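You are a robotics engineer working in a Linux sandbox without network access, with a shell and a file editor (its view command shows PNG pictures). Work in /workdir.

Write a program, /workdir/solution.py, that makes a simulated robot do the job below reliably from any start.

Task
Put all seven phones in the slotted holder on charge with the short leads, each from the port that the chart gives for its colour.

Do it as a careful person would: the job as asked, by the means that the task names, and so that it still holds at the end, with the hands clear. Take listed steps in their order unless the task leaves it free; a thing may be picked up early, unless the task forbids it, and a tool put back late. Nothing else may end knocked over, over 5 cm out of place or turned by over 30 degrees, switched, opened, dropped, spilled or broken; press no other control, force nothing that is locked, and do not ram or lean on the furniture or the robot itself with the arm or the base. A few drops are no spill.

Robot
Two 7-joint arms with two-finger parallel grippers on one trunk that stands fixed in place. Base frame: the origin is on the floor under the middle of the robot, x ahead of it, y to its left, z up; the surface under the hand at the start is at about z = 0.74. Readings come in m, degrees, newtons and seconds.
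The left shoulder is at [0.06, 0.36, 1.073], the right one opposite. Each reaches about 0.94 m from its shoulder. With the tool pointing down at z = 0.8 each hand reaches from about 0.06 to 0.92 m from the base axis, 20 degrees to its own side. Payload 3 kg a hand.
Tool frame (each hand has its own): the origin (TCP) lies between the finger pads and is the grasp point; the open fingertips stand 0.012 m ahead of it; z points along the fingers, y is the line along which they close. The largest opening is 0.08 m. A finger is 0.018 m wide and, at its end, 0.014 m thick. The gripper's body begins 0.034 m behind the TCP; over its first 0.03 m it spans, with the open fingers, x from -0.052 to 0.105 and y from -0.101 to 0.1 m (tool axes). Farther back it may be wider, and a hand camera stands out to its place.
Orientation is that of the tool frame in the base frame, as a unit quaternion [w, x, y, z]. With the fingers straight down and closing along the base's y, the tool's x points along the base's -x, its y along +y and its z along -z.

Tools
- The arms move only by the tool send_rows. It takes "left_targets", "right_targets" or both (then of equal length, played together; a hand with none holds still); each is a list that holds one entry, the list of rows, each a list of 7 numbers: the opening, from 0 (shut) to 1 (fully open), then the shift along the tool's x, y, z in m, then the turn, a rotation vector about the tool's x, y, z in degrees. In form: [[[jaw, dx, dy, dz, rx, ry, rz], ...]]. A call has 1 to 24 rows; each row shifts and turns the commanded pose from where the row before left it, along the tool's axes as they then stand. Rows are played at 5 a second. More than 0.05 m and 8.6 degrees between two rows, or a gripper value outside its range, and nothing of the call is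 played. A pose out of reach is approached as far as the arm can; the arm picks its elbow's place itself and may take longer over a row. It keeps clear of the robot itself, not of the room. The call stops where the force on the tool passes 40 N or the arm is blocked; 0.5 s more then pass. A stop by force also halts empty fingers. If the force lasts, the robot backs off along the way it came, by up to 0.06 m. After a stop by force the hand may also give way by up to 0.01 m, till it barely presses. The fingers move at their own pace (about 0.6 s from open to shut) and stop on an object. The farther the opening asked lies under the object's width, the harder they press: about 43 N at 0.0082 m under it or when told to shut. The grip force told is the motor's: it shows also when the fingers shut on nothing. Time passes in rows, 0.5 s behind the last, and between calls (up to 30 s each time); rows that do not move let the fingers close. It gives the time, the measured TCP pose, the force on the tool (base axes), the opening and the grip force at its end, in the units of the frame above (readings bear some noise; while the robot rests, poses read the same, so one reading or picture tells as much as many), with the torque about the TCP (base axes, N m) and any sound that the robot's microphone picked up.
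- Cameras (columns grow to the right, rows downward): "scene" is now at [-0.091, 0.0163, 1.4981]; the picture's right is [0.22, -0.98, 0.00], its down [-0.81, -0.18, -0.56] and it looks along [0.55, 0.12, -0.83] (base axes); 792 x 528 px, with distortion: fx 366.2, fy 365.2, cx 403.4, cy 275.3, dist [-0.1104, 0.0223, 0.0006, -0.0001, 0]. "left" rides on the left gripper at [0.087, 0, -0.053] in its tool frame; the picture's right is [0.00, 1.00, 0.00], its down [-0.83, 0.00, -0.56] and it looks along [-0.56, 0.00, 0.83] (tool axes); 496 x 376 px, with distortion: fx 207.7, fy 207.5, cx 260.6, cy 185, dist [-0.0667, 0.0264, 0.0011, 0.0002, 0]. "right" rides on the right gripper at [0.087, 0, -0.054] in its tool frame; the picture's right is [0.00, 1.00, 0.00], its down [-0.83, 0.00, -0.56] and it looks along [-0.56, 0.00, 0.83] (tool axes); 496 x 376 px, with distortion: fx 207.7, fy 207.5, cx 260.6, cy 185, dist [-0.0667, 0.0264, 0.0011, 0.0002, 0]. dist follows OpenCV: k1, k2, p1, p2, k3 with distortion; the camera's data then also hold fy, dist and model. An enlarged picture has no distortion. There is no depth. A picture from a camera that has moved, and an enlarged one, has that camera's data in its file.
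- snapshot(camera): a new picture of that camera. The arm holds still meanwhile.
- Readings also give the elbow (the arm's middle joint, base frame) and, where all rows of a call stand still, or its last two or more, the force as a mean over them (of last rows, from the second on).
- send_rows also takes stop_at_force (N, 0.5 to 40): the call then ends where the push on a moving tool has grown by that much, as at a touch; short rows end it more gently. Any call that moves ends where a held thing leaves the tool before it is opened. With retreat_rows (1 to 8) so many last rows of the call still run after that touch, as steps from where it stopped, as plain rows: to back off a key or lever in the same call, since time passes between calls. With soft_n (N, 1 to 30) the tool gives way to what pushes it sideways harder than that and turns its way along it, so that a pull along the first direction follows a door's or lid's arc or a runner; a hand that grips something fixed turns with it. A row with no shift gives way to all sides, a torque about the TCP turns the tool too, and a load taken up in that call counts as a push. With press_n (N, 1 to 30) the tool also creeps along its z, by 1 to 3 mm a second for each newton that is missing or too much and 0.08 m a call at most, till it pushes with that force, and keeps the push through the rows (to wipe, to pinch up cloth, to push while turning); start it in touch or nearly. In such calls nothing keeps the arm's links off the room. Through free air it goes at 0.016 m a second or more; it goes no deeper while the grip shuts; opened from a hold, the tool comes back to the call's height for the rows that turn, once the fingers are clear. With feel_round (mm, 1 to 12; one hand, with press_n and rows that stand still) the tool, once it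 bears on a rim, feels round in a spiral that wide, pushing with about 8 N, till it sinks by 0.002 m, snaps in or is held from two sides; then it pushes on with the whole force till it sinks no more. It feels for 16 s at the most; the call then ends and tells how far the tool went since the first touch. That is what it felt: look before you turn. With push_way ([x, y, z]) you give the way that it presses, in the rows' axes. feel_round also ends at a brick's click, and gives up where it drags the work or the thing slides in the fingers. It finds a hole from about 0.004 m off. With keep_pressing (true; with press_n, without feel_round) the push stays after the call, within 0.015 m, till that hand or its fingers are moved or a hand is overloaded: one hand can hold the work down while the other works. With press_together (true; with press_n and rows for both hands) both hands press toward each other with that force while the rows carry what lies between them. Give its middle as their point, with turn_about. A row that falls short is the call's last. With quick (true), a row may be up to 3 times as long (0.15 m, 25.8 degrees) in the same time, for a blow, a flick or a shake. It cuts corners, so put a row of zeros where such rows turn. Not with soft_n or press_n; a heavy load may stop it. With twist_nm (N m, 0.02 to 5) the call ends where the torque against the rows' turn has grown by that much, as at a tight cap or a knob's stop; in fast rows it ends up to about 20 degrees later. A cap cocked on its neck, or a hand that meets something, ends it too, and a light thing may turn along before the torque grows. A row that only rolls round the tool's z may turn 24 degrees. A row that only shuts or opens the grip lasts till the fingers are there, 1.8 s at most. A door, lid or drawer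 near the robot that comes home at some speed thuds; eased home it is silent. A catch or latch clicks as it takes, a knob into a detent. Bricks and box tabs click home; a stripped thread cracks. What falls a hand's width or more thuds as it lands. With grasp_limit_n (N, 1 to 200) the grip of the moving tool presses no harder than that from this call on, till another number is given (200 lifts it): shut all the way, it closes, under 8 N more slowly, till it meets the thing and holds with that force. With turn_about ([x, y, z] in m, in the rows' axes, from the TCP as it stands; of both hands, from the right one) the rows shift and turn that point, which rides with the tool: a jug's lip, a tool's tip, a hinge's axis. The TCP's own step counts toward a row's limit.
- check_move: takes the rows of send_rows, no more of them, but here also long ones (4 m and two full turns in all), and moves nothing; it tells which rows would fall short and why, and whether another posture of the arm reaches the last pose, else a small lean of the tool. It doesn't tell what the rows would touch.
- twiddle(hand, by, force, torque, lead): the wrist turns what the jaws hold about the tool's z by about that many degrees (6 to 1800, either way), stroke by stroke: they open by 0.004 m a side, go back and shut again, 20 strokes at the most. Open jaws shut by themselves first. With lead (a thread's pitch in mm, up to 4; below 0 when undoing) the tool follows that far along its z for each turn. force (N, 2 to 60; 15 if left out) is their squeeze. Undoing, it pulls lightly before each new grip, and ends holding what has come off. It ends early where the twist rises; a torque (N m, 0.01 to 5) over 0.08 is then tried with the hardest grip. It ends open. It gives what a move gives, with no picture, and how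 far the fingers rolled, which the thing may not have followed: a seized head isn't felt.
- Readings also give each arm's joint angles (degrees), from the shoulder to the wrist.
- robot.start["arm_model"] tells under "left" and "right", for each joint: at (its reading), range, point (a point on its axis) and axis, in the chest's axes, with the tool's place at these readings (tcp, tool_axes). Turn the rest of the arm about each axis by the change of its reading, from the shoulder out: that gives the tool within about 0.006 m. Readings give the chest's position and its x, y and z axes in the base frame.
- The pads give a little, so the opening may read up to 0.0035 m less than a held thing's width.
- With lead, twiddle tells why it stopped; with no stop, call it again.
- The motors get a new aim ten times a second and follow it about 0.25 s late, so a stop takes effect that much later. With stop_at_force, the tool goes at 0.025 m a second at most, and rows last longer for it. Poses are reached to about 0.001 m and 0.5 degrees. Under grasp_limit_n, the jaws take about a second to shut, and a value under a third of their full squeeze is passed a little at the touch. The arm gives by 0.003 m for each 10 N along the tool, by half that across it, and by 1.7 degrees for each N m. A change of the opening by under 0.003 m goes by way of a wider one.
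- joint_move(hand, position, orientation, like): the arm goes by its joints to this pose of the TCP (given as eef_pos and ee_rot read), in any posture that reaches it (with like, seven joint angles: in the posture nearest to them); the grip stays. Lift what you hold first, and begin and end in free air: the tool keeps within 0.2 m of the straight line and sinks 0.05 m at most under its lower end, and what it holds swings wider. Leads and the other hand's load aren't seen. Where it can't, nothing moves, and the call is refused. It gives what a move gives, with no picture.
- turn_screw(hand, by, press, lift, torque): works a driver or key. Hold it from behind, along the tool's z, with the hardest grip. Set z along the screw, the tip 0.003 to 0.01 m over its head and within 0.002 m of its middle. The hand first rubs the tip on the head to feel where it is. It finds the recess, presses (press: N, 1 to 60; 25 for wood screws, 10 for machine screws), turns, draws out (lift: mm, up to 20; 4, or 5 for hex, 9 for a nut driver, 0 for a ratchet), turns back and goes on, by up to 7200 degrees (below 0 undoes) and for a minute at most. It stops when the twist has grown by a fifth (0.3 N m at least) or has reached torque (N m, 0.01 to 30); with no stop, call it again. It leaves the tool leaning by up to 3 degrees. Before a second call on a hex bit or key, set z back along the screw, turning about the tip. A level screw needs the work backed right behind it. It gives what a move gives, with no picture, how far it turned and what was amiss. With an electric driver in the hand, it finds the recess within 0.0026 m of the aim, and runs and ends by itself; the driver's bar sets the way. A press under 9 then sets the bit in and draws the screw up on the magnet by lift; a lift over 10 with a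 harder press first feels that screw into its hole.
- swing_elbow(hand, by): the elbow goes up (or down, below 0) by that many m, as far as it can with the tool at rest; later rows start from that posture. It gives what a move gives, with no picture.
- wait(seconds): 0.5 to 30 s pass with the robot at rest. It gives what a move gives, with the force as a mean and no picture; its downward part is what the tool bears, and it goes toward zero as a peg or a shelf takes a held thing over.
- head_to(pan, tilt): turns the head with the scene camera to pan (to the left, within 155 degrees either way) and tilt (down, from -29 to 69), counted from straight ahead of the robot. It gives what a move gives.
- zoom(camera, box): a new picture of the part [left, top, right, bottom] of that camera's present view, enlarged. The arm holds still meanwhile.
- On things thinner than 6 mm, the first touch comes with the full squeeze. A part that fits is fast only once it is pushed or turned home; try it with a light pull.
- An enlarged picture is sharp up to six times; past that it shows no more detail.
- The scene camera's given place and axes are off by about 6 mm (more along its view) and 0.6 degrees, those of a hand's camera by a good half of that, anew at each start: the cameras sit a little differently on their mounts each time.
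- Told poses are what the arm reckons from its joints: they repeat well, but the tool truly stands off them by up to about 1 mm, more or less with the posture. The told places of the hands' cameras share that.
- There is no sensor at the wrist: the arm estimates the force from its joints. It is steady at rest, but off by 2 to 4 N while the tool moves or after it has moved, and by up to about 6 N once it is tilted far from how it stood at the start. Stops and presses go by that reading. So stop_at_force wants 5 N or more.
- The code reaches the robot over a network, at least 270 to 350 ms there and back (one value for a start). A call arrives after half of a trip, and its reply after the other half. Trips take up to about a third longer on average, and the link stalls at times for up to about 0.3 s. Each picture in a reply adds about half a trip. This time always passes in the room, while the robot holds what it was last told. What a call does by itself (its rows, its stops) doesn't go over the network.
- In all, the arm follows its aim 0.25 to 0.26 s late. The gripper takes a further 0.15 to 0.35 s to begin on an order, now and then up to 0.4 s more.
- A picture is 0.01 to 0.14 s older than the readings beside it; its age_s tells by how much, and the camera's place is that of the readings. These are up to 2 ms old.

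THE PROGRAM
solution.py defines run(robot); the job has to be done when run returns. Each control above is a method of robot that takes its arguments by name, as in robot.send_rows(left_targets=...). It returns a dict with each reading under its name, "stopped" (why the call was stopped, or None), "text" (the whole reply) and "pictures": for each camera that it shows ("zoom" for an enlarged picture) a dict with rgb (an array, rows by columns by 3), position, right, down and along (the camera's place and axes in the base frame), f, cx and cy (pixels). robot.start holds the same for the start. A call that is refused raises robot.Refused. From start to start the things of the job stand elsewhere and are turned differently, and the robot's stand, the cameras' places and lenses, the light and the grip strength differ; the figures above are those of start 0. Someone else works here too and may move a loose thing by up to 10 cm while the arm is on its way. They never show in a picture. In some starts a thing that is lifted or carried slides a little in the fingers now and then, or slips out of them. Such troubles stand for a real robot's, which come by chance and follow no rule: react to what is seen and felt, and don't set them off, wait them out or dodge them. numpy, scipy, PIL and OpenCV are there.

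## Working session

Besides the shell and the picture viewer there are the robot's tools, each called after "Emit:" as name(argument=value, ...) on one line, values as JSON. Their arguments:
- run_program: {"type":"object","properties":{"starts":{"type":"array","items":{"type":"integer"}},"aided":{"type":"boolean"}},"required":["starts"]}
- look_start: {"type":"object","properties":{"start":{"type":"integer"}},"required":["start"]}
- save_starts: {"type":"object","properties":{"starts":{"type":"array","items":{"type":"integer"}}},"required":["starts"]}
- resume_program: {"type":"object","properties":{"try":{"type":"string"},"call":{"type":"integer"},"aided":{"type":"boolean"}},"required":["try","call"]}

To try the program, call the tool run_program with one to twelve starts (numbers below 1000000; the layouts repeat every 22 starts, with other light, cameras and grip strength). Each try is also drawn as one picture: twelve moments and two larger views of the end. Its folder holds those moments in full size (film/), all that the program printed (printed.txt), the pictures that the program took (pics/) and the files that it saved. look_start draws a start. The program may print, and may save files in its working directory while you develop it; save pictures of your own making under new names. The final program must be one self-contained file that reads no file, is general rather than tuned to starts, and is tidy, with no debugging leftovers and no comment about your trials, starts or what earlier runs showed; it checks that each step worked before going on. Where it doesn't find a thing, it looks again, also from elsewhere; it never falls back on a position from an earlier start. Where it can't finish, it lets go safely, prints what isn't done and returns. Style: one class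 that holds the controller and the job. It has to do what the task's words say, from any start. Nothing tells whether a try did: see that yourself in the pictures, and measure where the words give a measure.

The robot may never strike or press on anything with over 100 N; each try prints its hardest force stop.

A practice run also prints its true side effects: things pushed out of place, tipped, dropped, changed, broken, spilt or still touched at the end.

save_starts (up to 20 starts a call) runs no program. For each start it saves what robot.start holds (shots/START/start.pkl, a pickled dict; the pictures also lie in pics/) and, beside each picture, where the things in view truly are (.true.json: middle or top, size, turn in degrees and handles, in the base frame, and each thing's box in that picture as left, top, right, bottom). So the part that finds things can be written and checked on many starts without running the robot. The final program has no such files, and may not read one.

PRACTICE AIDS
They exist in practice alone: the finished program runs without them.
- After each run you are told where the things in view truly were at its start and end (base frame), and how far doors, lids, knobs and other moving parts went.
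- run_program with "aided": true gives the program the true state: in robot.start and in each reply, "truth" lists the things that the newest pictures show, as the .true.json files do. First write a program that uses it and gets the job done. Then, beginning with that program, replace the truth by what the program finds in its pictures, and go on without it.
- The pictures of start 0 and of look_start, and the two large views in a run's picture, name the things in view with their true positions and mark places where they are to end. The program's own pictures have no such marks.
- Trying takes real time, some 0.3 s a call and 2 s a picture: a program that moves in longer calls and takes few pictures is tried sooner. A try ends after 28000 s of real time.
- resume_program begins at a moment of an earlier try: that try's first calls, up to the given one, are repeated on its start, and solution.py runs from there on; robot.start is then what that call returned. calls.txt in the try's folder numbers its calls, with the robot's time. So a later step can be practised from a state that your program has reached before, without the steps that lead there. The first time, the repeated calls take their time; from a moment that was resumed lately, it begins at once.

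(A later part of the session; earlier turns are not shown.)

```bash
cd /workdir && cat src/c_robot.py
```

```text
class Charging:
    """The controller and the job. A step that fails raises RuntimeError and is tried anew."""

    def __init__(self, robot):
        self.robot = robot
        self.state = robot.start
        self.aim = {hand: self.tool(hand) for hand in HANDS}
        self.opening = {hand: self.state[hand + "_width"] for hand in HANDS}
        self.lens = dict(robot.start["pictures"])
        self.mount = {hand: inverse(self.tool(hand)) @ camera_pose(self.lens[hand]) for hand in HANDS}
        self.correction = {camera: np.zeros(6) for camera in self.lens}
        chest = pose(self.state["chest position"], np.array(self.state["chest axes"]).T)
        self.arm = {hand: self.arm_model(robot.start["arm_model"][hand], chest) for hand in HANDS}
        self.station = None
        self.sockets = None
        self.targets = None
        self.held = {}
        self.trail = {}
        self.seated = set()
        self.tried = []
        self.troubles = 0

    # Arm kinematics

    @staticmethod
    def arm_model(model, chest):
        axes = np.array(model["tool_axes"])
        return {
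            "at": np.radians(model["at"]),
            "range": np.radians(model["range"]),
            "points": carry(chest, model["point"]),
            "axes": np.array([chest[:3, :3] @ unit(axis) for axis in model["axis"]]),
            "tool": chest @ pose(model["tcp"], axes_of(axes[2], axes[1])),
        }

    def forward(self, hand, joints):
        """Tool pose, joint places and Jacobian at these joint angles (radians)."""
        arm = self.arm[hand]
        spin, shift, points, axes = np.eye(3), np.zeros(3), [], []
        for point, axis, angle in zip(arm["points"], arm["axes"], joints - arm["at"]):
            points.append(spin @ point + shift)
            axes.append(spin @ axis)
            spin = spin @ cv2.Rodrigues(axis * angle)[0]
            shift = points[-1] - spin @ point
        tool = pose(shift, spin) @ arm["tool"]
        points, axes = np.array(points), np.array(axes)
        return tool, points, np.vstack([np.cross(axes, tool[:3, 3] - points).T, axes.T])

    def solve(self, hand, goal, joints, rounds):
        """Joint angles near the given ones for a pose, the error left, and the joint places."""
        for _ in range(rounds):
            tool, points, jacobian = self.forward(hand, joints)
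            error = np.r_[goal[:3, 3] - tool[:3, 3], tool[:3, :3] @ rotation_between(tool, goal)]
            if abs(error).max() < 1e-3:
                break
            change = jacobian.T @ np.linalg.solve(jacobian @ jacobian.T + 2e-4 * np.eye(6), error)
            joints = np.clip(joints + change * min(1, 0.3 / abs(change).max()), *self.arm[hand]["range"].T)
        return joints, abs(error).max(), points

    def strain(self, hand, joints, path):
        """How awkward a path is from these joint angles: 0 is easy, over 1 cannot be done."""
        low, high = self.arm[hand]["range"].T
        here, worst = self.forward(hand, joints)[0], 0.0
        for goal in path:
            count = steps_between(here, goal, 0.05, 10)
            for step in range(1, count + 1):
                before = joints
                joints, error, points = self.solve(hand, between(here, goal, step / count), joints, 8)
                if error > 0.004:
                    return 2.0
                margin = np.degrees(np.minimum(joints - low, high - joints)) * [1, 1, 1, 2, 1, 1, 1]
                worst = max(worst, 1 - margin.min() / 45, (75 - np.degrees(joints[3])) / 45,
                            min(0.8, np.degrees(abs(joints - before).max()) / 50), (1.2 - points[3, 2]) / 0.25,
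                            (0.33 - np.hypot(*points[3, :2])) / 0.16)
            here = goal
        return worst

    def postures(self, hand, path):
        """Joint angles to begin a path with, each with the strain on that path."""
        heading = np.degrees(np.arctan2(-SIDE[hand] * path[0][1, 0], -path[0][0, 0]))
        heading = (heading + 250) % 360 - 250
        for index, seed in enumerate(POSTURES):
            joints, error, _ = self.solve(hand, path[0], np.radians(seed + np.eye(7)[6] * heading), 40)
            if error < 0.002:
                yield max(self.strain(hand, joints, path), 0.3) + 0.008 * index, joints

    def posture_for(self, hand, path):
        """An easy one of those postures, else the least awkward one."""
        best = (2.0, None)
        for option in self.postures(hand, path):
            best = min(best, option, key=lambda option: option[0])
            if best[0] < 0.35:
                break
        return best

    def stages(self, hand, goal, joints, play):
        """Poses with joint angles that lead to a goal and its posture, within some play of the straight way."""
        start, first = self.aim[hand], self.joints(hand)
        least = min(self.headroom(start), self.headroom(goal), 0.06) - 0.02
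        for count in range(1, 9):
            stages = [(start, first)]
            for share in np.arange(1, count + 1) / count:
                place = between(start, goal, share)
                angles, error, _ = self.solve(hand, place, first + (joints - first) * share, 30)
                passed = [self.forward(hand, step)[0] for step in np.linspace(stages[-1][1], angles, 7)]
                if (error > 0.002 or gap(passed[3], between(stages[-1][0], place, 0.5))[0] > play
                        or min(map(self.headroom, passed)) < least):
                    break
                stages.append((place, angles))
            else:
                return stages[1:]
        return []

    # Motion

    def tool(self, hand):
        w, x, y, z = self.state[hand + "_ee_rot"]
        return pose(self.state[hand + "_eef_pos"], Rotation.from_quat([x, y, z, w]).as_matrix())

    def joints(self, hand):
        return np.radians(self.state[hand + "_joint angles"])

    def width(self, hand):
        return self.state[hand + "_width"]

    def row(self, hand, a, b):
        shift = (inverse(a) @ b)[:3, 3]
        numbers = [min(1.0, self.opening[hand] / FULL_OPENING), *shift, *np.degrees(rotation_between(a, b))]
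        return [float(number) for number in numbers]

    def send(self, rows, **options):
        """Plays rows; tells whether all were played in full."""
        self.state = self.robot.send_rows(**{hand + "_targets": [rows[hand]] for hand in rows}, **options)
        return not self.state["stopped"] and "as far as the arm can" not in self.state["text"]

    def travel(self, paths, step=0.045, swing=8.0, **options):
        """Takes hands along their lists of poses, together; tells whether they got there."""
        tracks = {hand: [self.aim[hand]] for hand in paths}
        for stage in range(max(map(len, paths.values()))):
            legs = {hand: (tracks[hand][-1], path[min(stage, len(path) - 1)]) for hand, path in paths.items()}
            count = max(steps_between(a, b, step, swing) for a, b in legs.values())
            for hand, (a, b) in legs.items():
                tracks[hand] += [between(a, b, (index + 1) / count) for index in range(count)]
        rows = {hand: [self.row(hand, a, b) for a, b in zip(track, track[1:])] for hand, track in tracks.items()}
        arrived = all(self.send({hand: rows[hand][first:first + 24] for hand in rows}, **options)
                      for first in range(0, max(map(len, rows.values())), 24))
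        for hand, track in tracks.items():
            distance, angle = gap(track[-1], self.tool(hand))
            self.aim[hand] = track[-1] if arrived and distance < 0.002 and angle < 1.5 else self.tool(hand)
        return arrived

    def go(self, hand, *path, **options):
        self.go_both({hand: path}, **options)

    def go_both(self, paths, **options):
        if not self.travel(paths, **options):
            raise RuntimeError(f"a move ended early: {self.state['stopped'] or 'out of reach'}")

    def jump(self, hand, goal, *onward):
        """Takes a hand through free air to a pose, in a posture that suits the poses to follow."""
        options = [option for option in self.postures(hand, [goal, *onward]) if option[0] < 1]
        high = shifted(goal, Z * max(0.05, 1.05 - goal[2, 3]))
        for lifted in (False, True):
            if lifted and options:
                self.rise(hand)
            options.sort(key=lambda option: option[0] + 0.05 * abs(option[1][1])
                         + 0.03 * abs(option[1] - self.joints(hand)).max())
            if any(self.glide(hand, goal, joints) for _, joints in options):
                return
            for _, joints in options:
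                if self.glide(hand, high, self.solve(hand, high, joints, 30)[0]) and self.glide(hand, goal, joints):
                    return
        raise RuntimeError(f"the {hand} arm finds no way")

    def glide(self, hand, goal, joints):
        """Takes a hand to a pose and a posture by its joints; tells whether there was a safe way."""
        play = 0.035 + 0.25 * gap(self.aim[hand], goal)[0] + 0.3 * max(0, self.headroom(goal) - 0.05)
        stages = self.stages(hand, goal, joints, min(play, 0.17))
        for stage in stages:
            self.move_joints(hand, *stage)
        return bool(stages)

    def rise(self, hand):
        """Takes a hand straight up and then to its resting place, in the plain posture."""
        log("  rise", hand)  # DBG
        self.travel({hand: [shifted(self.aim[hand], [0, 0.08 * SIDE[hand], max(0, 1.08 - self.aim[hand][2, 3])])]})
        self.move_joints(hand, self.resting(hand), self.posture_for(hand, [self.resting(hand)])[1])

    def move_joints(self, hand, goal, joints):
        x, y, z, w = Rotation.from_matrix(goal[:3, :3]).as_quat()
        try:
            self.state = self.robot.joint_move(
                hand=hand, position=goal[:3, 3].tolist(), orientation=[float(v) for v in (w, x, y, z)],
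                like=np.degrees(joints).tolist())
        except self.robot.Refused:
            log("  refused", hand, goal[:3, 3] * 1000, "%.2f" % self.strain(hand, self.joints(hand), [goal]))  # DBG
            if self.strain(hand, self.joints(hand), [goal]) >= 1:
                raise
            self.go(hand, goal)
            return
        log("  like off", np.degrees(self.joints(hand) - joints).round()) if abs(self.joints(hand) - joints).max() > 0.1 else 0  # DBG
        self.aim[hand] = self.tool(hand) if self.state["stopped"] else goal
        if self.state["stopped"]:
            raise RuntimeError(f"a move ended early: {self.state['stopped']}")

    def bring(self, hand, goal, *onward):
        """Carries a load to a pose, by the way of turning and in the posture that suit the poses to follow.

        Gives the poses and joint angles that lead back.
        """
        trail = [(self.aim[hand], self.joints(hand))]
        options = [(self.strain(hand, self.joints(hand), route + list(onward)) + 0.05 * index, route, [])
                   for index, route in enumerate(routes(self.aim[hand], goal))]
        if min(option[0] for option in options) > 0.65:
            for strain, posture in self.postures(hand, [goal, *onward]):
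                stages = self.stages(hand, goal, posture, 0.03) if strain < 1 else []
                if stages:
                    options.append((strain + 0.02 * len(stages), [], stages))
        strain, route, stages = min(options, key=lambda option: option[0])
        log("  bring", hand, "%.2f" % strain, len(route) if route else "stages %d" % len(stages)) if strain > 0.6 or stages else 0  # DBG
        if route:
            self.go(hand, *route, step=0.035)
        for stage in stages:
            self.move_joints(hand, *stage)
        return (trail + stages[:-1])[::-1]

    def limber(self, hand, *path):
        """Changes an arm's posture with the tool at rest, if it could hardly follow these poses otherwise."""
        if self.strain(hand, self.joints(hand), path) > 0.9:
            self.bring(hand, self.aim[hand], *path)

    def carry_both(self, paths):
        """Takes both hands along their lists of poses with a lead between them, each in a posture that suits."""
        for hand, path in paths.items():
            self.limber(hand, *path)
        self.go_both(paths, step=0.035)

    def grip(self, hand, opening):
        self.opening[hand] = opening
        self.send({hand: [self.row(hand, pose(), pose())]})

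    def resting(self, hand):
        """The place where a hand waits, out of the head's view."""
        middle = 0 if self.station is None else round(self.station[1, 3], 1)
        return pose([0.45, middle + 0.45 * SIDE[hand], 1.08], DOWN)

    def rest(self, hand):
        if gap(self.resting(hand), self.tool(hand))[0] > 0.01:
            self.jump(hand, self.resting(hand))

    # Pictures

    def mounted(self, camera):
        """Where a camera is now, as the robot tells it."""
        return camera_pose(self.lens[camera]) if camera == "scene" else self.tool(camera) @ self.mount[camera]

    def look(self, camera, points, margin=0.0):
        """An enlarged picture that holds these points and a margin round them."""
        lens = self.lens[camera]
        size = np.array(lens["rgb"].shape[1::-1], float)
        local = carry(inverse(self.mounted(camera) @ nudge(self.correction[camera])), np.atleast_2d(points))
        depth = np.maximum(local[:, 2:], 0.02)
        flat = np.clip(local[:, :2] / depth, -1.5, 1.5)
        radius = (flat ** 2).sum(axis=1, keepdims=True)
        k1, k2 = lens.get("dist", (0, 0))[:2]
        pixels = flat * (1 + k1 * radius + k2 * radius ** 2) * lens["f"] + [lens["cx"], lens["cy"]]
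        low = (pixels - margin / depth * lens["f"]).min(axis=0)
        high = (pixels + margin / depth * lens["f"]).max(axis=0)
        half = size / 2 * np.clip(((high - low) / size).max(), 1 / 6, 1)
        middle = np.clip((low + high) / 2, half, size - half)
        box = [int(round(edge)) for edge in (*(middle - half), *(middle + half))]
        picture = self.robot.zoom(camera=camera, box=box)["pictures"]["zoom"]
        return self.corrected({"camera": camera, "told": camera_pose(picture), "rgb": picture["rgb"],
                               "f": picture["f"], "centre": np.array([picture["cx"], picture["cy"]])})

    def corrected(self, view, correction=None):
        correction = self.correction[view["camera"]] if correction is None else correction
        return dict(view, pose=view["told"] @ nudge(correction))

    def viewpoint(self, hand, target, axes, distance):
        """The tool pose that gives its camera these axes and puts the target straight ahead."""
        return pose(target - axes[:, 2] * distance, axes) @ inverse(self.mount[hand])

    def turn_head(self, pan, tilt):
        self.state = self.robot.head_to(pan=float(pan), tilt=float(tilt))
        self.lens["scene"] = self.robot.snapshot(camera="scene")["pictures"]["scene"]
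```

```bash
cd /workdir && sed -n 1,330p src/e_leads.py
```

```text
    # Picking a lead from the mat

    def mat(self):
        return self.station @ pose(Z * MAT_LEVEL)

    def plug_look(self, camera, points, margin, hanging=False):
        """A picture with the maps that plugs are found in; hanging plugs turn their shaded sides to the camera."""
        view = self.look(camera, points, margin)
        view["white"] = (greyness if hanging else whiteness)(view["rgb"])
        if hanging:
            view["shade"] = np.log(balanced(view["rgb"]).mean(axis=2) + 0.05)
        view["covers"] = []
        for finger in itertools.chain(*map(self.fingers, HANDS)):
            local = carry(inverse(view["pose"]), [finger.mean(axis=0), np.atleast_2d(points)[0]])
            if local[0, 2] > 0.04 and np.linalg.norm(local[0]) < np.linalg.norm(local[1]):
                view["covers"].append(finger)
        return view

    def fingers(self, hand):
        """The corners of the boxes that a hand's fingers take up."""
        middles, halves = hand_boxes(self.width(hand))
        return [carry(self.tool(hand), middle + box_corners(*half[:2], -half[2], half[2]) * 1.1)
                for middle, half in zip(middles[5:], halves[5:])]

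    def survey(self):
        """All plugs that rest on the table, as seen from the head, each with its view."""
        self.rest_both()
        plugs = []
        for side in (1, -1):
            xs, ys = np.arange(-0.29, 0.02, 0.001), span(0.17, 0.001) + side * 0.14
            view = self.plug_look("scene", grid(self.mat(), [-0.27, -0.01], ys[[15, -15]]).reshape(-1, 3), 0)
            plugs += [(share - 0.1 * self.failures(kind, plug), kind, plug, view)
                      for share, kind, plug in find_plugs(view, self.mat(), xs, ys, PLUGS) if share > 0.55]
        keep("survey", [self.wide_look()] + list({id(p[3]): p[3] for p in plugs}.values()), [p[:3] for p in distinct(plugs)])  # DBG
        return distinct(plugs, 0)

    def failures(self, kind, plug):
        """How often a plug that still lies like this has been tried."""
        return sum(kind == name and gap(plug, other)[0] < 0.015 for name, other in self.tried)

    @staticmethod
    def section(plug, kind):
        """The width and the height of a resting plug."""
        return abs(axes_of(plug[:3, 2], Z)[:, :2].T @ plug[:3, :2]) @ [PLUGS[kind]["width"], PLUGS[kind]["thick"]]

    def crowding(self, view, plug, kind):
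        """How much other leads take up of the fingertips' places beside a plug, 0 to 1."""
        level = pose([*middle_of(plug, kind)[:2], self.mat()[2, 3] + PLAN_HEIGHT], axes_of(Z, plug[:3, 2]))
        beside = self.section(plug, kind)[0] / 2 + np.arange(0.001, FINGER_THICK + 0.007, 0.0005)
        spots = project(view, grid(level, np.r_[-beside, beside], span(0.011, 0.001)))
        _, outline = hull_of(view, carry(plug, np.vstack(plug_parts(kind)[::2])))
        own = ((spots[..., None, :] - outline) * outward(outline)[0]).sum(axis=3).max(axis=2) < 2
        return min(1.0, 12 * np.mean((sample(view["white"], spots, 0) > 0.4) & ~own))

    def pick_pose(self, plug, kind):
        """A grip from above with the camera on the side of the plug's tip: its clearance, pose and opening.

        The hand leans, and is turned off the plug's line, as far as it takes to miss the charger.
        """
        middle, (width, height) = middle_of(plug, kind), self.section(plug, kind)
        low = max(middle[2] - height / 2, self.mat()[2, 3] + 0.001)
        upright = pose([*middle[:2], low], axes_of(-Z, np.cross(plug[:3, 2], Z)))
        options = []
        for yaw, lean in sorted(itertools.product(range(-32, 33, 8), range(-35, 15, 7)), key=np.linalg.norm):
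            corner = FINGER_HALF * np.sin(np.radians(lean))
            grasp = (upright @ pose(axes=turn(Z, yaw)) @ pose([-0.8 * corner, 0, -abs(corner)], turn(Y, -lean))
                     @ pose(-Z * FINGER_TIP))
            opening = (width + 2 * FINGER_HALF * abs(np.sin(np.radians(yaw)))) / np.cos(np.radians(yaw)) + 0.006
            room = min(self.clearance(grasp, opening), self.clearance(shifted(grasp, Z * 0.035), 0.05) - 0.003)
            options.append((room, grasp, opening))
            if room > 0.007:
                break
        return max(options, key=lambda option: option[0])

    def pick_path(self, hand, plug, kind):
        """From a look down on a plug, as steep as there is room for, to the grip and up over the middle of the mat."""
        grasp = self.pick_pose(plug, kind)[1]
        level = axes_of(Z, np.cross(Z, grasp[:3, 1]))
        looks = [self.viewpoint(hand, middle_of(plug, kind), level @ turn(X, -slant) @ axes_of(-Z, -Y), distance)
                 for distance in (0.17, 0.2, 0.24) for slant in (12, 22, 32, 40, 0, -12)]
        across = self.station[:3, 0] * (-0.165 - carry(inverse(self.station), grasp[:3, 3])[0])
        return [max(looks, key=lambda look: min(self.headroom(look), 0.015)), grasp,
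                shifted(grasp, Z * 0.04), shifted(grasp, Z * 0.12 + across)]

    def hardship(self, found):
        """How hard a sighted plug is to pick up, whichever hand does it."""
        share, kind, plug, view = found
        x = carry(inverse(self.station), plug[:3, 3])[0]
        doubt = 5 * max(0, 0.85 - share) + 0.4 * self.failures(kind, plug)
        return 0.8 * self.crowding(view, plug, kind) + doubt + 2 * x

    def choose_pick(self, port):
        """The hand, the plug and the path with which the next lead is best begun."""
        shares = {(hand, kind): self.share_cost(port, hand, kind) for hand in HANDS for kind in PLUGS}
        options = [(self.hardship(found) + shares[hand, found[1]], hand, *found[1:3])
                   for found in self.survey() for hand in HANDS]
        best = (np.inf,)
        for cost, hand, kind, plug in sorted(options, key=lambda option: option[0]):
            if cost + 0.4 < best[0] and self.pick_pose(plug, kind)[0] > 0.004:
                path = self.pick_path(hand, plug, kind)
                for penalty, hold in self.hold_poses(hand, inverse(path[1]) @ plug):
                    strain = self.posture_for(hand, path + [hold])[0]
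                    if strain < 1 and cost + penalty + max(strain, 0.4) < best[0]:
                        best = (cost + penalty + max(strain, 0.4), hand, kind, plug, path + [hold])
        if len(best) == 1:
            raise RuntimeError("no free lead was found")
        log("choose %.2f" % best[0], {k[0][0] + k[1][0]: round(v, 2) for k, v in shares.items()})  # DBG
        return best[1:]

    def sight_resting(self, hand, plug, kind):
        """Measures a resting plug that is near this pose from close by, and leaves the hand over it."""
        self.opening[hand] = 0.05
        self.go(hand, self.pick_path(hand, plug, kind)[0])
        middle = middle_of(plug, kind)
        top = self.plug_look(hand, middle, 0.035)
        plane = pose([*middle[:2], self.mat()[2, 3]], self.station[:3, :3])
        refit, share = fit_plug([top], plug, kind, RESTING_PLAY)
        sightings = find_plugs(top, plane, span(0.04, 0.001), span(0.04, 0.001), PLUGS) + [(share, kind, refit)]
        near = [found for found in distinct(sightings) if found[0] > 0.45 and found[2][:3, 2] @ plug[:3, 2] > 0.7
                and np.linalg.norm((middle_of(found[2], found[1]) - middle)[:2]) < 0.012]
        if not near or near[0][1] != kind:
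            keep("lost", [top], plug, kind)  # DBG
            raise RuntimeError(f"the {kind} plug is not where it was seen")
        plug = near[0][2]
        self.go(hand, shifted(self.pick_pose(plug, kind)[1], Z * 0.035))
        plug, share = self.fit_resting([top, self.plug_look(hand, middle_of(plug, kind), 0.025)], plug, kind)
        log("  fit %.2f top %.2f" % (share, near[0][0]), self.local(plug), "crowd %.2f" % self.crowding(top, plug, kind))  # DBG
        keep("pick", [top], plug, kind)  # DBG
        if share < 0.55 or self.pick_pose(plug, kind)[0] < 0.002:
            raise RuntimeError(f"the {kind} plug cannot be taken where it lies")
        return plug

    def pick(self, hand, kind, plug, path):
        """Picks up the plug that was seen at this pose. A lead that lies under a finger is drawn aside first."""
        self.tried.append((kind, plug))
        log("pick", hand, kind, self.local(plug))  # DBG
        self.jump(hand, *path)
        for last in (False, False, True):
            plug = self.sight_resting(hand, plug, kind)
            _, grasp, *lift = self.pick_path(hand, plug, kind)
            self.opening[hand] = self.pick_pose(plug, kind)[2]
            self.go(hand, shifted(grasp, Z * 0.025), shifted(grasp, Z * 0.01), step=0.01)
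            self.travel({hand: [grasp]}, step=0.004, stop_at_force=7)
            if (self.tool(hand) - grasp)[2, 3] < 0.002 or last:
                break
            log("  blocked", (self.tool(hand) - grasp)[:3, 3] * 1000)  # DBG
            self.draw_aside(hand)
        felt = self.close_on(hand, kind, middle_of(plug, kind), plug[:3, 2] * [1, 1, 0])
        log("  gripped", self.width(hand), (self.tool(hand) - grasp)[:3, 3] * 1000, "lean %.0f yaw %.0f" % (np.degrees(np.arcsin(-grasp[2, 0])), np.degrees(np.arcsin(grasp[:3, 1] @ plug[:3, 2]))))  # DBG
        if felt != kind:
            del self.held[hand]
            raise RuntimeError(f"the fingers do not feel a {kind} plug ({self.width(hand)} m)")
        self.go(hand, *lift, step=0.03)
        self.check_grips()

    def close_on(self, hand, kind, middle, axis, ready=False):
        """Shuts the fingers on a plug, which turns its flats or its edges to them; gives the kind that they feel."""
        self.grip(hand, 0)
        _, felt, side = min((abs(size[side] - 0.001 - self.width(hand)), name, side)
                            for name, size in PLUGS.items() for side in ("width", "thick"))
        along = axis @ self.tool(hand)[:3, :3] * [1, 0, 1]
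        plug = pose(carry(inverse(self.tool(hand)), middle) * [1, 0, 1], axes_of(along, -Y))
        plug = plug @ pose(Z * PLUGS[kind]["length"] / 2, turn(Z, 90 * (side == "width")))
        self.held[hand] = {"kind": kind, "plug": plug, "ready": ready and side == "thick"}
        return felt

    def draw_aside(self, hand):
        """Presses on what lies under a fingertip and opens the fingers, which takes it along."""
        here, rows = self.aim[hand], []
        for widening in [0] * 5 + [0.004] * 7 + [0] * 3:
            self.opening[hand] += widening
            rows.append(self.row(hand, here, here))
        self.send({hand: rows}, press_n=8)
        self.aim[hand] = self.tool(hand)
        log("  drawn", self.width(hand), (self.tool(hand) - here)[:3, 3] * 1000, self.state[hand + "_wrist_force"], self.state["stopped"])  # DBG
        self.go(hand, shifted(here, Z * 0.03), step=0.015)

    @staticmethod
    def fit_resting(views, plug, kind):
        """The best fit to a plug's outlines, from guesses at several rolls and heights."""
        fits = []
        for roll, lift in itertools.product((0, 45, 90, 135), (0, 0.005, 0.011)):
            sight = unit(views[0]["pose"][:3, 3] - plug[:3, 3])
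            guess = shifted(plug, sight * lift) @ pose(axes=turn(Z, roll))
            fits.append(fit_plug(views, guess, kind, (0.005, 0.005, 0.005, 15, 15, 30)))
        return max(fits, key=lambda fit: fit[1])

    def holding(self, hand):
        """Whether the opening of the fingers fits the plug that they should hold."""
        size = PLUGS[self.held[hand]["kind"]]
        most = size["thick"] + 0.0005 if self.held[hand]["ready"] else np.hypot(size["width"], size["thick"])
        return size["thick"] - 0.0016 < self.width(hand) < most

    def check_grips(self):
        for hand, load in self.held.items():
            if not self.holding(hand):
                raise RuntimeError(f"the {load['kind']} plug is not in the fingers ({self.width(hand)} m)")

    # Taking a plug that hangs

    def spot(self, taker):
        """The point in front of the charger where a plug is hung for this hand."""
        return carry(self.mat(), [-0.138, -0.7 * self.station[1, 3] - 0.03 * SIDE[taker], 0.075])

    def stance(self, hand, point, heading, lean, back=0.0, up=0.0):
        """A tool pose that stands off a point. Heading 0 faces the phones, 90 faces the other hand."""
        facing = self.station[:3, :3] @ turn(Z, -SIDE[hand] * heading)
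        return pose(point + facing @ [-back, 0, up], facing @ turn(Y, -lean) @ DOWN)

    def hold_poses(self, hand, plug):
        """Upright tool poses that hang the far end of a lead at the spot, its flats to the phones and away.

        The held plug is given in the tool's frame. Each pose comes with a penalty for being in the other arm's way.
        """
        plug = pose(axes=DOWN) @ plug
        out, rise = unit(-plug[:3, 2] * [1, 1, 0]), -plug[2, 2]
        bend = turn(np.cross(Z, out), 90 + np.degrees(np.arcsin(rise)))
        width = bend @ plug[:3, 0]
        end = plug[:3, 3] + out * (0.068 - 0.013 * rise) - Z * (0.336 - 0.05 * rise)
        yaw = 90 - np.degrees(np.arctan2(width[1], width[0]))
        spins = [self.station[:3, :3] @ turn(Z, yaw + half) for half in (0, 180)]
        return [(0.4 * ((spin @ out)[0] > 0), pose(self.spot(OTHER[hand]) - spin @ end, spin @ DOWN))
                for spin in spins if (spin @ out)[1] * SIDE[hand] < 0.5]

    def hang(self, hand):
        """Lifts the held lead until its far end hangs at the spot."""
        options = [(penalty + max(0.4, self.strain(hand, self.joints(hand), [hold])), hold)
                   for penalty, hold in self.hold_poses(hand, self.held[hand]["plug"])]
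        self.bring(hand, min(options, key=lambda option: option[0])[1])
        self.check_grips()

    def lookout(self, hand):
        """Where a hand looks at the plug that hangs for it."""
        return self.stance(hand, self.spot(hand), 90, 25, 0.13, 0.115)

    def backdrops(self, hand):
        """What the head and this hand see behind the plug that hangs for it; the plug is lifted away meanwhile."""
        holder = OTHER[hand]
        here = self.aim[holder]
        self.travel({holder: [shifted(here, Z * 0.07)]}, step=0.015)
        views = [self.look(camera, self.spot(hand) + Z * 0.02, 0.085) for camera in ("scene", hand)]
        self.go(holder, here, step=0.015)
        return views

    def measure_hanging(self, hand, kind):
        """The pose of the plug that hangs still near the spot; None if there is none."""
        spot, before, backdrops = self.spot(hand), pose(), []
        for attempt in range(7):
            self.state = self.robot.wait(seconds=1.5 if attempt else 3)
            self.check_grips()
            frame = (spot + Z * 0.02, 0.085) if backdrops else (spot, 0.065)
            views = [self.plug_look(camera, *frame, True) for camera in ("scene", hand, OTHER[hand])]
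            for view, backdrop in zip(views, backdrops):
                view.update(white=novelty(view, backdrop), shade=tones(view["rgb"]))
            plug, share = find_hanging(views, spot, kind)
            log("  hang", hand, kind, "%.2f" % share, np.round(fit_plug(views, plug, kind, (0.001,) * 6, 0.0012) and np.array(fit_plug.last[0]) * 100), (middle_of(plug, kind) - spot) * 1000, "tilt", np.degrees(np.arcsin(plug[:2, 2])).round(), "twist %.0f" % (np.degrees(np.arctan(plug[0, 0] / plug[1, 0]))), "B" * bool(backdrops))  # DBG
            keep("hang", views + backdrops, plug, kind, spot)  # DBG
            truth(self, middle_of(plug, kind))  # DBG
            distance, angle = min((gap(plug @ pose(axes=turn(Z, half)), before) for half in (0, 180)), key=max)
            if distance < 0.003 and angle < 15 + 4 * attempt and share > 0.6 - 0.02 * attempt:
                return plug
            if attempt and share < 0.54 and not backdrops:
                backdrops = self.backdrops(hand)
            before = plug
        return None

    def hanging_grip(self, hand, plug):
        """The best grip on a hanging plug: its cost, whether it is one to plug in with, and the poses that lead to it.

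        The hand leans far enough to miss the cable. The fingers turn a slightly twisted plug as they close.
        """
        usual, options = self.stance(hand, plug[:3, 3], 90, LEAN), []
        for spin in np.arange(0, 360, 7.2):
            facing = plug @ pose(axes=turn(Z, spin))
            kink, twist = np.degrees(np.arcsin(facing[2, 0])), abs((spin + 90) % 180 - 90)
            lean = max(LEAN + np.clip(kink, -1, 18) - kink, LEAN - 20)
            ready = twist < 15 and lean < LEAN + 15
            grasp = facing @ (rear_grip(lean) if ready else pose(Z * 0.006) @ rear_grip(lean) @ pose(Z * 0.007))
            cost = gap(grasp, usual)[1] + (twist / 2 if ready else 50)
            options.append((cost, ready, [shifted(grasp, Z * 0.01 - facing[:3, 0] * 0.035), grasp]))
        return min(options, key=lambda option: option[0])

    def rehang(self, hand, plug, kind, attempt):
        """Moves and turns the other hand, so that the plug that hangs like this comes to hang better for this one."""
        holder, options = OTHER[hand], []
        place = self.spot(hand) + [-0.008 * attempt, 0, 0.008 * attempt + 0.045 * (1 + plug[2, 2])]
        for spin in range(-120, 121, 10):
            move = pose(place, turn(Z, spin)) @ pose(-middle_of(plug, kind))
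            goal = move @ self.aim[holder]
            in_the_way = max(0, -goal[0, 0] - 0.5) + 2 * max(0, -goal[1, 0] * SIDE[holder] - 0.4)
            options.append((self.hanging_grip(hand, move @ plug)[0] + 0.1 * abs(spin) + 50 * in_the_way, goal))
        for _, goal in sorted(options, key=lambda option: option[0]):
            if self.strain(holder, self.joints(holder), [goal]) < 0.9:
                log("  shift holder", np.round(gap(goal, self.aim[holder]), 3).tolist(), "cost %.0f" % _)  # DBG
                self.travel({holder: [shifted(goal, Z * 0.015), goal]}, step=0.01, swing=5)
                return

    def take_hanging(self, hand):
        """Takes the plug that hangs from the other hand: by its flats from behind if it can, else any way."""
        holder = OTHER[hand]
        kind = OTHER_END[self.held[holder]["kind"]]
        path = [self.lookout(hand), self.stance(hand, self.spot(hand), 90, LEAN, 0.008, 0.015), self.side_by_side(hand)]
        self.opening[hand] = 0.036
        if self.strain(hand, self.joints(hand), path) > 0.7 or gap(self.aim[hand], path[0])[0] > 0.01:
            self.jump(hand, *path)
        for attempt in range(4):
            plug = self.measure_hanging(hand, kind)
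            if plug is None:
                break
            cost, ready, (before, grasp) = self.hanging_grip(hand, plug)
            log("  grip cost %.0f" % cost, ready, "room %.3f" % min(map(self.headroom, (before, grasp))), "strain %.2f" % self.strain(hand, self.joints(hand), [before, grasp]))  # DBG
            fair = cost < 34 + 35 * attempt and min(self.headroom(before), self.headroom(grasp)) > 0.004
            if fair:
                self.limber(hand, before, grasp)
            if not fair or self.strain(hand, self.joints(hand), [before, grasp]) > 0.95:
                self.rehang(hand, plug, kind, attempt)
                continue
            self.go(hand, before, swing=6)
            self.go(hand, grasp, step=0.012)
            self.close_on(hand, kind, middle_of(plug, kind), plug[:3, 2], ready)
            log("  taken", self.width(hand), "lean %.0f" % grip_lean(self.held[hand]["plug"]), ready)  # DBG
            self.check_grips()
            if not self.held[hand]["ready"] or plug[2, 2] > -0.94 and not self.held[holder]["ready"]:
                self.straighten(hand)
            return
        self.rest(hand)
        self.lay_down(holder)
        raise RuntimeError(f"the hanging {kind} plug could not be taken")

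    def straighten(self, puller):
```

```bash
cd /workdir && sed -n 330,660p src/e_leads.py; cat src/z_run.py
```

```text
    def straighten(self, puller):
        """Draws the lead gently taut between the hands, in line with both plugs, which takes kinks out of it."""
        leans = {hand: grip_lean(load["plug"]) for hand, load in self.held.items()}
        middle, lean = (self.spot("left") + self.spot("right")) / 2 + Z * 0.16, max(sum(leans.values()) / 2 - 90, -12)
        paths = {}
        for hand, load in self.held.items():
            slope = np.radians(np.clip((leans[hand] - leans[OTHER[hand]]) / 2, -25, 25))
            taut = self.stance(hand, middle, 90, lean, 0.165 * np.cos(slope), 0.165 * np.sin(slope))
            paths[hand] = [self.side_by_side(hand), taut @ pose(-middle_of(load["plug"], load["kind"]))]
        self.carry_both(paths)
        away = -carry(inverse(self.tool(puller)), self.tool(OTHER[puller])[:3, 3])
        keep("slack", [self.wide_look()])  # DBG
        self.send({puller: [self.row(puller, pose(), pose())] * 24}, press_n=7, push_way=unit(away).tolist())
        log("  stretched", np.round(list(leans.values())), "%.3f" % np.linalg.norm(np.subtract(*[middle_of(self.tool(h) @ l["plug"], l["kind"]) for h, l in self.held.items()])), [self.state[h + "_wrist_force"] for h in HANDS], self.state["stopped"])  # DBG
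        keep("taut", [self.wide_look()])  # DBG
        self.aim[puller] = self.tool(puller)
        self.go(puller, paths[puller][1], step=0.02)
        self.check_grips()

    def side_by_side(self, hand):
        return self.stance(hand, self.spot(hand), 90, 20, 0.13, 0.15)

    def turn_over(self, hand):
        """Turns the lead upside down between the hands; this hand lets its end hang."""
        holder = OTHER[hand]
        low = self.stance(hand, self.spot(hand), 90, LEAN, 0.01, 0.035)
        (_, hold), *_ = self.hold_poses(holder, self.held[holder]["plug"])
        self.carry_both({hand: [self.side_by_side(hand), low], holder: [self.side_by_side(holder), hold]})
        if not self.holding(holder):
            raise RuntimeError(f"the {self.held[holder]['kind']} plug slipped out")
        self.let_go(hand, 0.036)
        self.go(hand, shifted(low @ pose(-Z * 0.04), Y * 0.04 * SIDE[hand]), self.lookout(hand))

    def let_go(self, hand, opening):
        self.held.pop(hand, None)
        self.grip(hand, opening)

    def lay_down(self, hand):
        """Lays the held lead out on the mat."""
        self.hang(hand)
        across = self.station[:3, 1] * SIDE[hand]
        low = pose(carry(self.mat(), [-0.19, 0.17 * SIDE[hand], 0.04]), self.aim[hand][:3, :3])
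        self.go(hand, shifted(self.aim[hand], -0.08 * across - X * 0.05), low, step=0.03)
        self.let_go(hand, 0.036)
        self.go(hand, shifted(low, Z * 0.12))

    # Plugging in

    def slot(self, port, kind):
        return self.ports()[port] if kind == "wide" else self.targets[port]

    def way_in(self, hand, port, kind, plug=None):
        """Tool poses that bring a plug from the front into its slot; the hand leans over on the way."""
        grip = rear_grip() if plug is None else inverse(plug)
        seated = pose(self.slot(port, kind), self.station[:3, :3] @ axes_of(-Z, -Y)) @ grip
        shifts = {"wide": ([-0.06, 0, 0.06], [-0.02, 0, 0.026], [0, 0, 0.018]),
                  "slim": ([-0.09, 0, 0.07], [-0.02, 0, 0.035], [0, 0, 0.016])}[kind]
        far, near, above = (shifted(seated, self.station[:3, :3] @ shift) for shift in shifts)
        return [self.stance(hand, far[:3, 3], 0, 5, 0.03, 0.04), far, near, above, seated]

    def escort(self, hand, port):
        """Where a hand holds the wide plug while the other one plugs in the slim one."""
        return self.stance(hand, self.targets[port] + self.station[:3, :3] @ [-0.12, 0, 0.11], 90, 20, 0.19)

    def onlooker(self, hand, port, kind):
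        """Where a hand sees the flats of the plug that the other one has brought before its slot."""
        far = self.way_in(hand, port, kind)[1]
        aside = {"wide": -0.04, "slim": -0.01}[kind]
        return self.stance(hand, far[:3, 3] + self.station[:3, :3] @ [aside, 0, 0.075], 90, 20, 0.19)

    def inspect(self, hand):
        """Lowers a plug into the view of the other hand's camera, and measures how it sits in the fingers.

        A picture from before tells it from what lies behind. The nearest free slot tells how the camera errs.
        """
        load, camera = self.held[hand], OTHER[hand]
        kind, low = load["kind"], shifted(self.aim[hand], Z * -0.028)
        middle = middle_of(low @ load["plug"], kind)
        empty = self.look(camera, middle, 0.03)
        self.go(hand, low, step=0.015)
        self.check_grips()
        view = self.look(camera, middle, 0.03)
        view.update(white=novelty(view, empty), shade=tones(view["rgb"]), covers=self.fingers(hand))
        slots = np.array([self.slot(other, kind) for other in range(COUNT) if (other, kind) not in self.seated])
        row = self.look(camera, slots, 0.02)
        keep("inspect", [view, empty, row], self.tool(hand) @ load["plug"], kind, slots, hand)  # DBG
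        seen = self.sight_row(row, slots, SLOT_HALF[kind], 0.008)
        log("  slots", {int((slots[n] - middle)[1] * 1000): ((seen[n] - project(row, slots[n])) / row["f"] * 300).round(1).tolist() for n in seen})  # DBG
        if seen:
            nearest = min(seen, key=lambda number: np.linalg.norm(slots[number] - middle))
            view["centre"] = view["centre"] + (seen[nearest] - project(row, slots[nearest])) * view["f"] / row["f"]
        plug, share = find_held(view, self.tool(hand) @ load["plug"], kind)
        log("  inspect", hand, kind, "%.2f" % share, (middle_of(plug, kind) - middle) * 1000, "tilt %.0f" % np.degrees(plug[0, 2]))  # DBG
        truth(self, middle)  # DBG
        if share > 0.6:
            load["plug"] = inverse(self.tool(hand)) @ plug
            load["ready"] = fit_to_insert(load["plug"])
        if not load["ready"]:
            raise RuntimeError(f"the {kind} plug has slid in the fingers")

    def slot_strain(self, hand, port, kind):
        return self.posture_for(hand, self.way_in(hand, port, kind)[1:])[0]

    def share_cost(self, port, hand, kind):
        """How awkward it is if this hand has this plug of a lead; crossed ends would twist it."""
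        strains = self.slot_strain(hand, port, kind), self.slot_strain(OTHER[hand], port, OTHER_END[kind])
        crossed = (self.slot(port, kind) - self.slot(port, OTHER_END[kind]))[1] * SIDE[hand] < 0
        return 2 * max(*strains, 0.7) + 0.25 * crossed

    def lean_over(self, hand, front, far, seated):
        """Brings a hand before a slot and leans it over. A tightly folded arm changes its posture first."""
        self.bring(hand, front)
        if np.degrees(self.joints(hand)[3]) > FOLDED_ELBOW:
            self.limber(hand, far, seated)
        self.trail[hand] = self.bring(hand, far, seated)

    def back_out(self, hand):
        """Takes a hand from the slots back the way it came, and on to its side."""
        if hand in self.trail:
            for stage in self.trail.pop(hand):
                if not self.glide(hand, *stage):
                    self.go(hand, stage[0])
            self.go(hand, shifted(self.aim[hand], [-0.02, 0.05 * SIDE[hand], 0.05]))

    def press_in(self, hand, above, seated):
        """Lowers a plug on its slot, feels for the hole if need be and presses it home; tells whether it snapped in."""
        kind = self.held[hand]["kind"]  # DBG
        truth(self, middle_of(self.tool(hand) @ self.held[hand]["plug"], kind))  # DBG
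        self.travel({hand: [shifted(seated, Z * -0.004)]}, step=0.003, stop_at_force=8)
        snapped = "snap" in self.state["text"]
        log("  touch", hand, kind, (self.tool(hand) - seated)[:3, 3] * 1000, snapped)  # DBG
        self.send({hand: [self.row(hand, pose(), pose())] * (6 if snapped else 3)}, press_n=15,
                  push_way=(self.tool(hand)[:3, :3].T @ -Z).tolist(), **({} if snapped else {"feel_round": 3.5}))
        self.aim[hand] = self.tool(hand)
        log("  felt", (self.tool(hand) - seated)[:3, 3] * 1000, "snap" in self.state["text"], self.state[hand + "_wrist_force"], (self.state["stopped"] or "")[30:70])  # DBG
        if snapped or "snap" in self.state["text"]:
            return True
        self.go(hand, above, step=0.01)
        return False

    def push_home(self, hand, port):
        """Pushes the held plug into its slot until it snaps in, and lets go of it."""
        load, other = self.held[hand], OTHER[hand]
        kind = load["kind"]
        front, far, near, above, seated = self.way_in(hand, port, kind, load["plug"])
        onlooker = self.onlooker(other, port, kind)
        if other in self.held:
            self.carry_both({hand: [self.side_by_side(hand), self.stance(hand, front[:3, 3], 45, 15)],
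                             other: [self.side_by_side(other), onlooker]})
        else:
            self.jump(other, onlooker)
        self.lean_over(hand, front, far, seated)
        for _ in range(3):
            self.inspect(hand)
            _, _, near, above, seated = self.way_in(hand, port, kind, load["plug"])
            escorted = {other: [self.escort(other, port)]} if other in self.held else {}
            self.go_both({hand: [near, above], **escorted}, step=0.03)
            self.check_grips()
            if self.press_in(hand, above, seated):
                self.seated.add((port, kind))
                self.let_go(hand, 0.016)
                self.go(hand, self.aim[hand] @ pose(-Z * 0.04), shifted(far, Z * 0.01))
                self.back_out(hand)
                return
            self.go_both({hand: [near, far], other: [onlooker]}, step=0.03)
        load["ready"] = False
        raise RuntimeError(f"the {kind} plug did not go in")

    def take_out(self, port, kind):
        """Pulls a plug out of its slot, so that its lead can be begun anew."""
        hand = min(set(HANDS) - set(self.held), key=lambda hand: self.slot_strain(hand, port, kind))
        front, far, near, above, seated = self.way_in(hand, port, kind)
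        if self.held:
            self.bring(OTHER[hand], self.escort(OTHER[hand], port), self.side_by_side(OTHER[hand]))
        self.opening[hand] = 0.02
        self.jump(hand, shifted(front, [-0.05, 0.05 * SIDE[hand], 0.06]), front)
        self.lean_over(hand, front, far, seated)
        self.go(hand, seated @ pose(-Z * 0.04))
        self.travel({hand: [seated]}, step=0.004, stop_at_force=12)
        self.grip(hand, 0)
        self.held[hand] = {"kind": kind, "plug": inverse(rear_grip()), "ready": True}
        self.check_grips()
        self.go(hand, above, step=0.005)
        self.check_grips()
        self.seated.remove((port, kind))
        self.go(hand, near, far, step=0.02)
        self.back_out(hand)

    def check_slots(self, cameras):
        """Strikes the plugs off whose slots one of these cameras sees open."""
        self.rest_both()
        for camera in cameras:
            if camera != "scene":
                axes = self.station[:3, :3] @ turn(X, -20 * SIDE[camera]) @ turn(Y, -50) @ axes_of(-Z, X)
                self.jump(camera, self.viewpoint(camera, self.at(*SOCKET_ROW / 2), axes, 0.36))
            for kind, half in SLOT_HALF.items():
                slots = [self.slot(port, kind) for port in range(COUNT)]
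                view = self.look(camera, slots, 0.02)
                scores = [self.slot_scores(view, slot, half, 0.003, 0.00025).max() for slot in slots]
                if camera != "scene" or any(s > 0.65 and (p, kind) in self.seated for p, s in enumerate(scores)): log("  open?", camera, kind, *["%s%.2f" % ("*" * ((port, kind) in self.seated), s) for port, s in enumerate(scores)])  # DBG
                self.seated -= {(port, kind) for port, score in enumerate(scores) if score > 0.78}
            if camera != "scene":
                self.rest(camera)

    def local(self, plug):  # DBG
        p = inverse(self.station) @ plug  # DBG
        return "[%.0f %.0f %.1f] head %.0f pitch %.0f roll %.0f" % (*(p[:2, 3] * 1000), (p[2, 3] - MAT_LEVEL) * 1000, np.degrees(np.arctan2(p[1, 2], p[0, 2])), np.degrees(np.arcsin(p[2, 2])), (np.degrees(np.arctan2(p[2, 0], p[2, 1])) + 90) % 180 - 90)  # DBG

    def wide_look(self):  # DBG
        return self.look("scene", [self.at(x, y, z) for x, z in ((-0.27, -0.06), (0.07, 0.2)) for y in (-0.25, 0.25)])  # DBG

    # The job

    def plugged(self, port):
        """The ends of a port's lead that are plugged in."""
        return [kind for kind in PLUGS if (port, kind) in self.seated]

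    def advance(self, port):
        """Does the next step that a port needs, going by what is plugged in and what the hands hold."""
        seated = self.plugged(port)
        ready = [hand for hand, load in self.held.items() if load["ready"]]
        log("step", port + 1, seated, {h[0]: (l["kind"], l["ready"]) for h, l in self.held.items()})  # DBG
        if seated and ready:
            self.push_home(ready[0], port)
        elif seated:
            self.take_out(port, seated[0])
        elif len(ready) == 2:
            self.push_home(min(ready, key=lambda hand: self.held[hand]["kind"]), port)
        elif len(self.held) == 2:
            hand = min(self.held, key=lambda hand: hand in ready)
            self.turn_over(hand)
            self.take_hanging(hand)
        elif self.held:
            holder, = self.held
            self.hang(holder)
            self.take_hanging(OTHER[holder])
        else:
            self.pick(*self.choose_pick(port))

    def recover(self):
        """After a failed step: forgets what slipped out and draws the hands back."""
        for hand in sorted(HANDS, key=lambda hand: self.aim[hand][2, 3]):
            if hand not in self.held or not self.holding(hand):
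                self.let_go(hand, max(self.opening[hand], self.width(hand) + 0.012))
            if self.aim[hand][2, 3] < self.station[2, 3] + 0.15:
                back = self.aim[hand] @ pose(-Z * 0.04)
                self.travel({hand: [back, shifted(back, [-0.02, 0, 0.05])]})
            self.back_out(hand)
        for hand in set(HANDS) - set(self.held):
            self.rest(hand)

    def put_away(self, port):
        """Lets go of the lead in the hands, close over the mat."""
        if len(self.held) == 2:
            self.turn_over(min(self.held, key=lambda hand: self.aim[hand][2, 3]))
        for hand in list(self.held):
            self.rest(OTHER[hand])
            if not self.plugged(port):
                self.lay_down(hand)
                continue
            low = self.stance(hand, self.ports()[port], 0, 5, 0.1, -0.02)
            self.bring(hand, shifted(low, Z * 0.1), low)
            self.go(hand, low)
            self.let_go(hand, 0.036)
            self.go(hand, shifted(low, Z * 0.12))

    def connect(self, port):
        """Links a port with its phone; tells whether that worked. If not, the lead is put down."""
        limit = self.troubles + TROUBLES_A_PORT
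        for _ in range(5 * TROUBLES_A_PORT):
            if len(self.plugged(port)) == 2 or self.troubles >= limit:
                break
            if not self.attempt(self.advance, port):
                self.attempt(self.recover)
        for _ in range(3):
            if self.held and not self.attempt(self.put_away, port):
                self.attempt(self.recover)
        for hand in list(self.held):
            self.attempt(self.let_go, hand, 0.036)
        return len(self.plugged(port)) == 2

    def attempt(self, step, *arguments):
        """Does a step; tells whether it worked."""
        try:
            step(*arguments)
        except (RuntimeError, self.robot.Refused) as trouble:
            print(f"Trouble: {trouble}.")
            self.troubles += 1
            log("TROUBLE", step.__name__, trouble)  # DBG
            keep("trouble", [self.wide_look()] + [self.look(h, self.tool(h)[:3, 3], 0.05) for h in HANDS]) if self.station is not None else 0  # DBG
            self.aim = {hand: self.tool(hand) for hand in HANDS}
            return False
        return True

    def prepare(self):
        """Measures the station and finds the socket for each port."""
        self.rest_both()
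        self.correction = {camera: np.zeros(6) for camera in self.lens}
        self.find_station()
        phones = self.phone_colours(self.calibrate())
        self.targets = [self.sockets[phones.index(colour)] for colour in self.read_chart()]
        log(self.station[:3, 3] * 1000, "yaw %.2f" % np.degrees(self.station[1, 0]))  # DBG

    def rest_both(self):
        for hand in HANDS:
            self.rest(hand)

    def undone(self):
        return [port for port in range(COUNT) if len(self.plugged(port)) < 2]

    def run(self):
        if any(self.attempt(self.prepare) for _ in range(4)):
            failures = [0] * COUNT
            for _ in range(3 * COUNT):
                if not self.undone() or self.troubles >= MOST_TROUBLES:
                    break
                port = min(self.undone(), key=failures.__getitem__)
                failures[port] += not self.connect(port)
                self.attempt(self.check_slots, ["scene"] if self.undone() else ["scene", *HANDS])
        if not self.attempt(self.rest_both):
            self.attempt(self.recover)
        for port in self.undone():
            print(f"Not done: port {port + 1} is not linked with its phone.")
        keep("end", [self.wide_look()])  # DBG


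def run(robot):
    Charging(robot).run()
```

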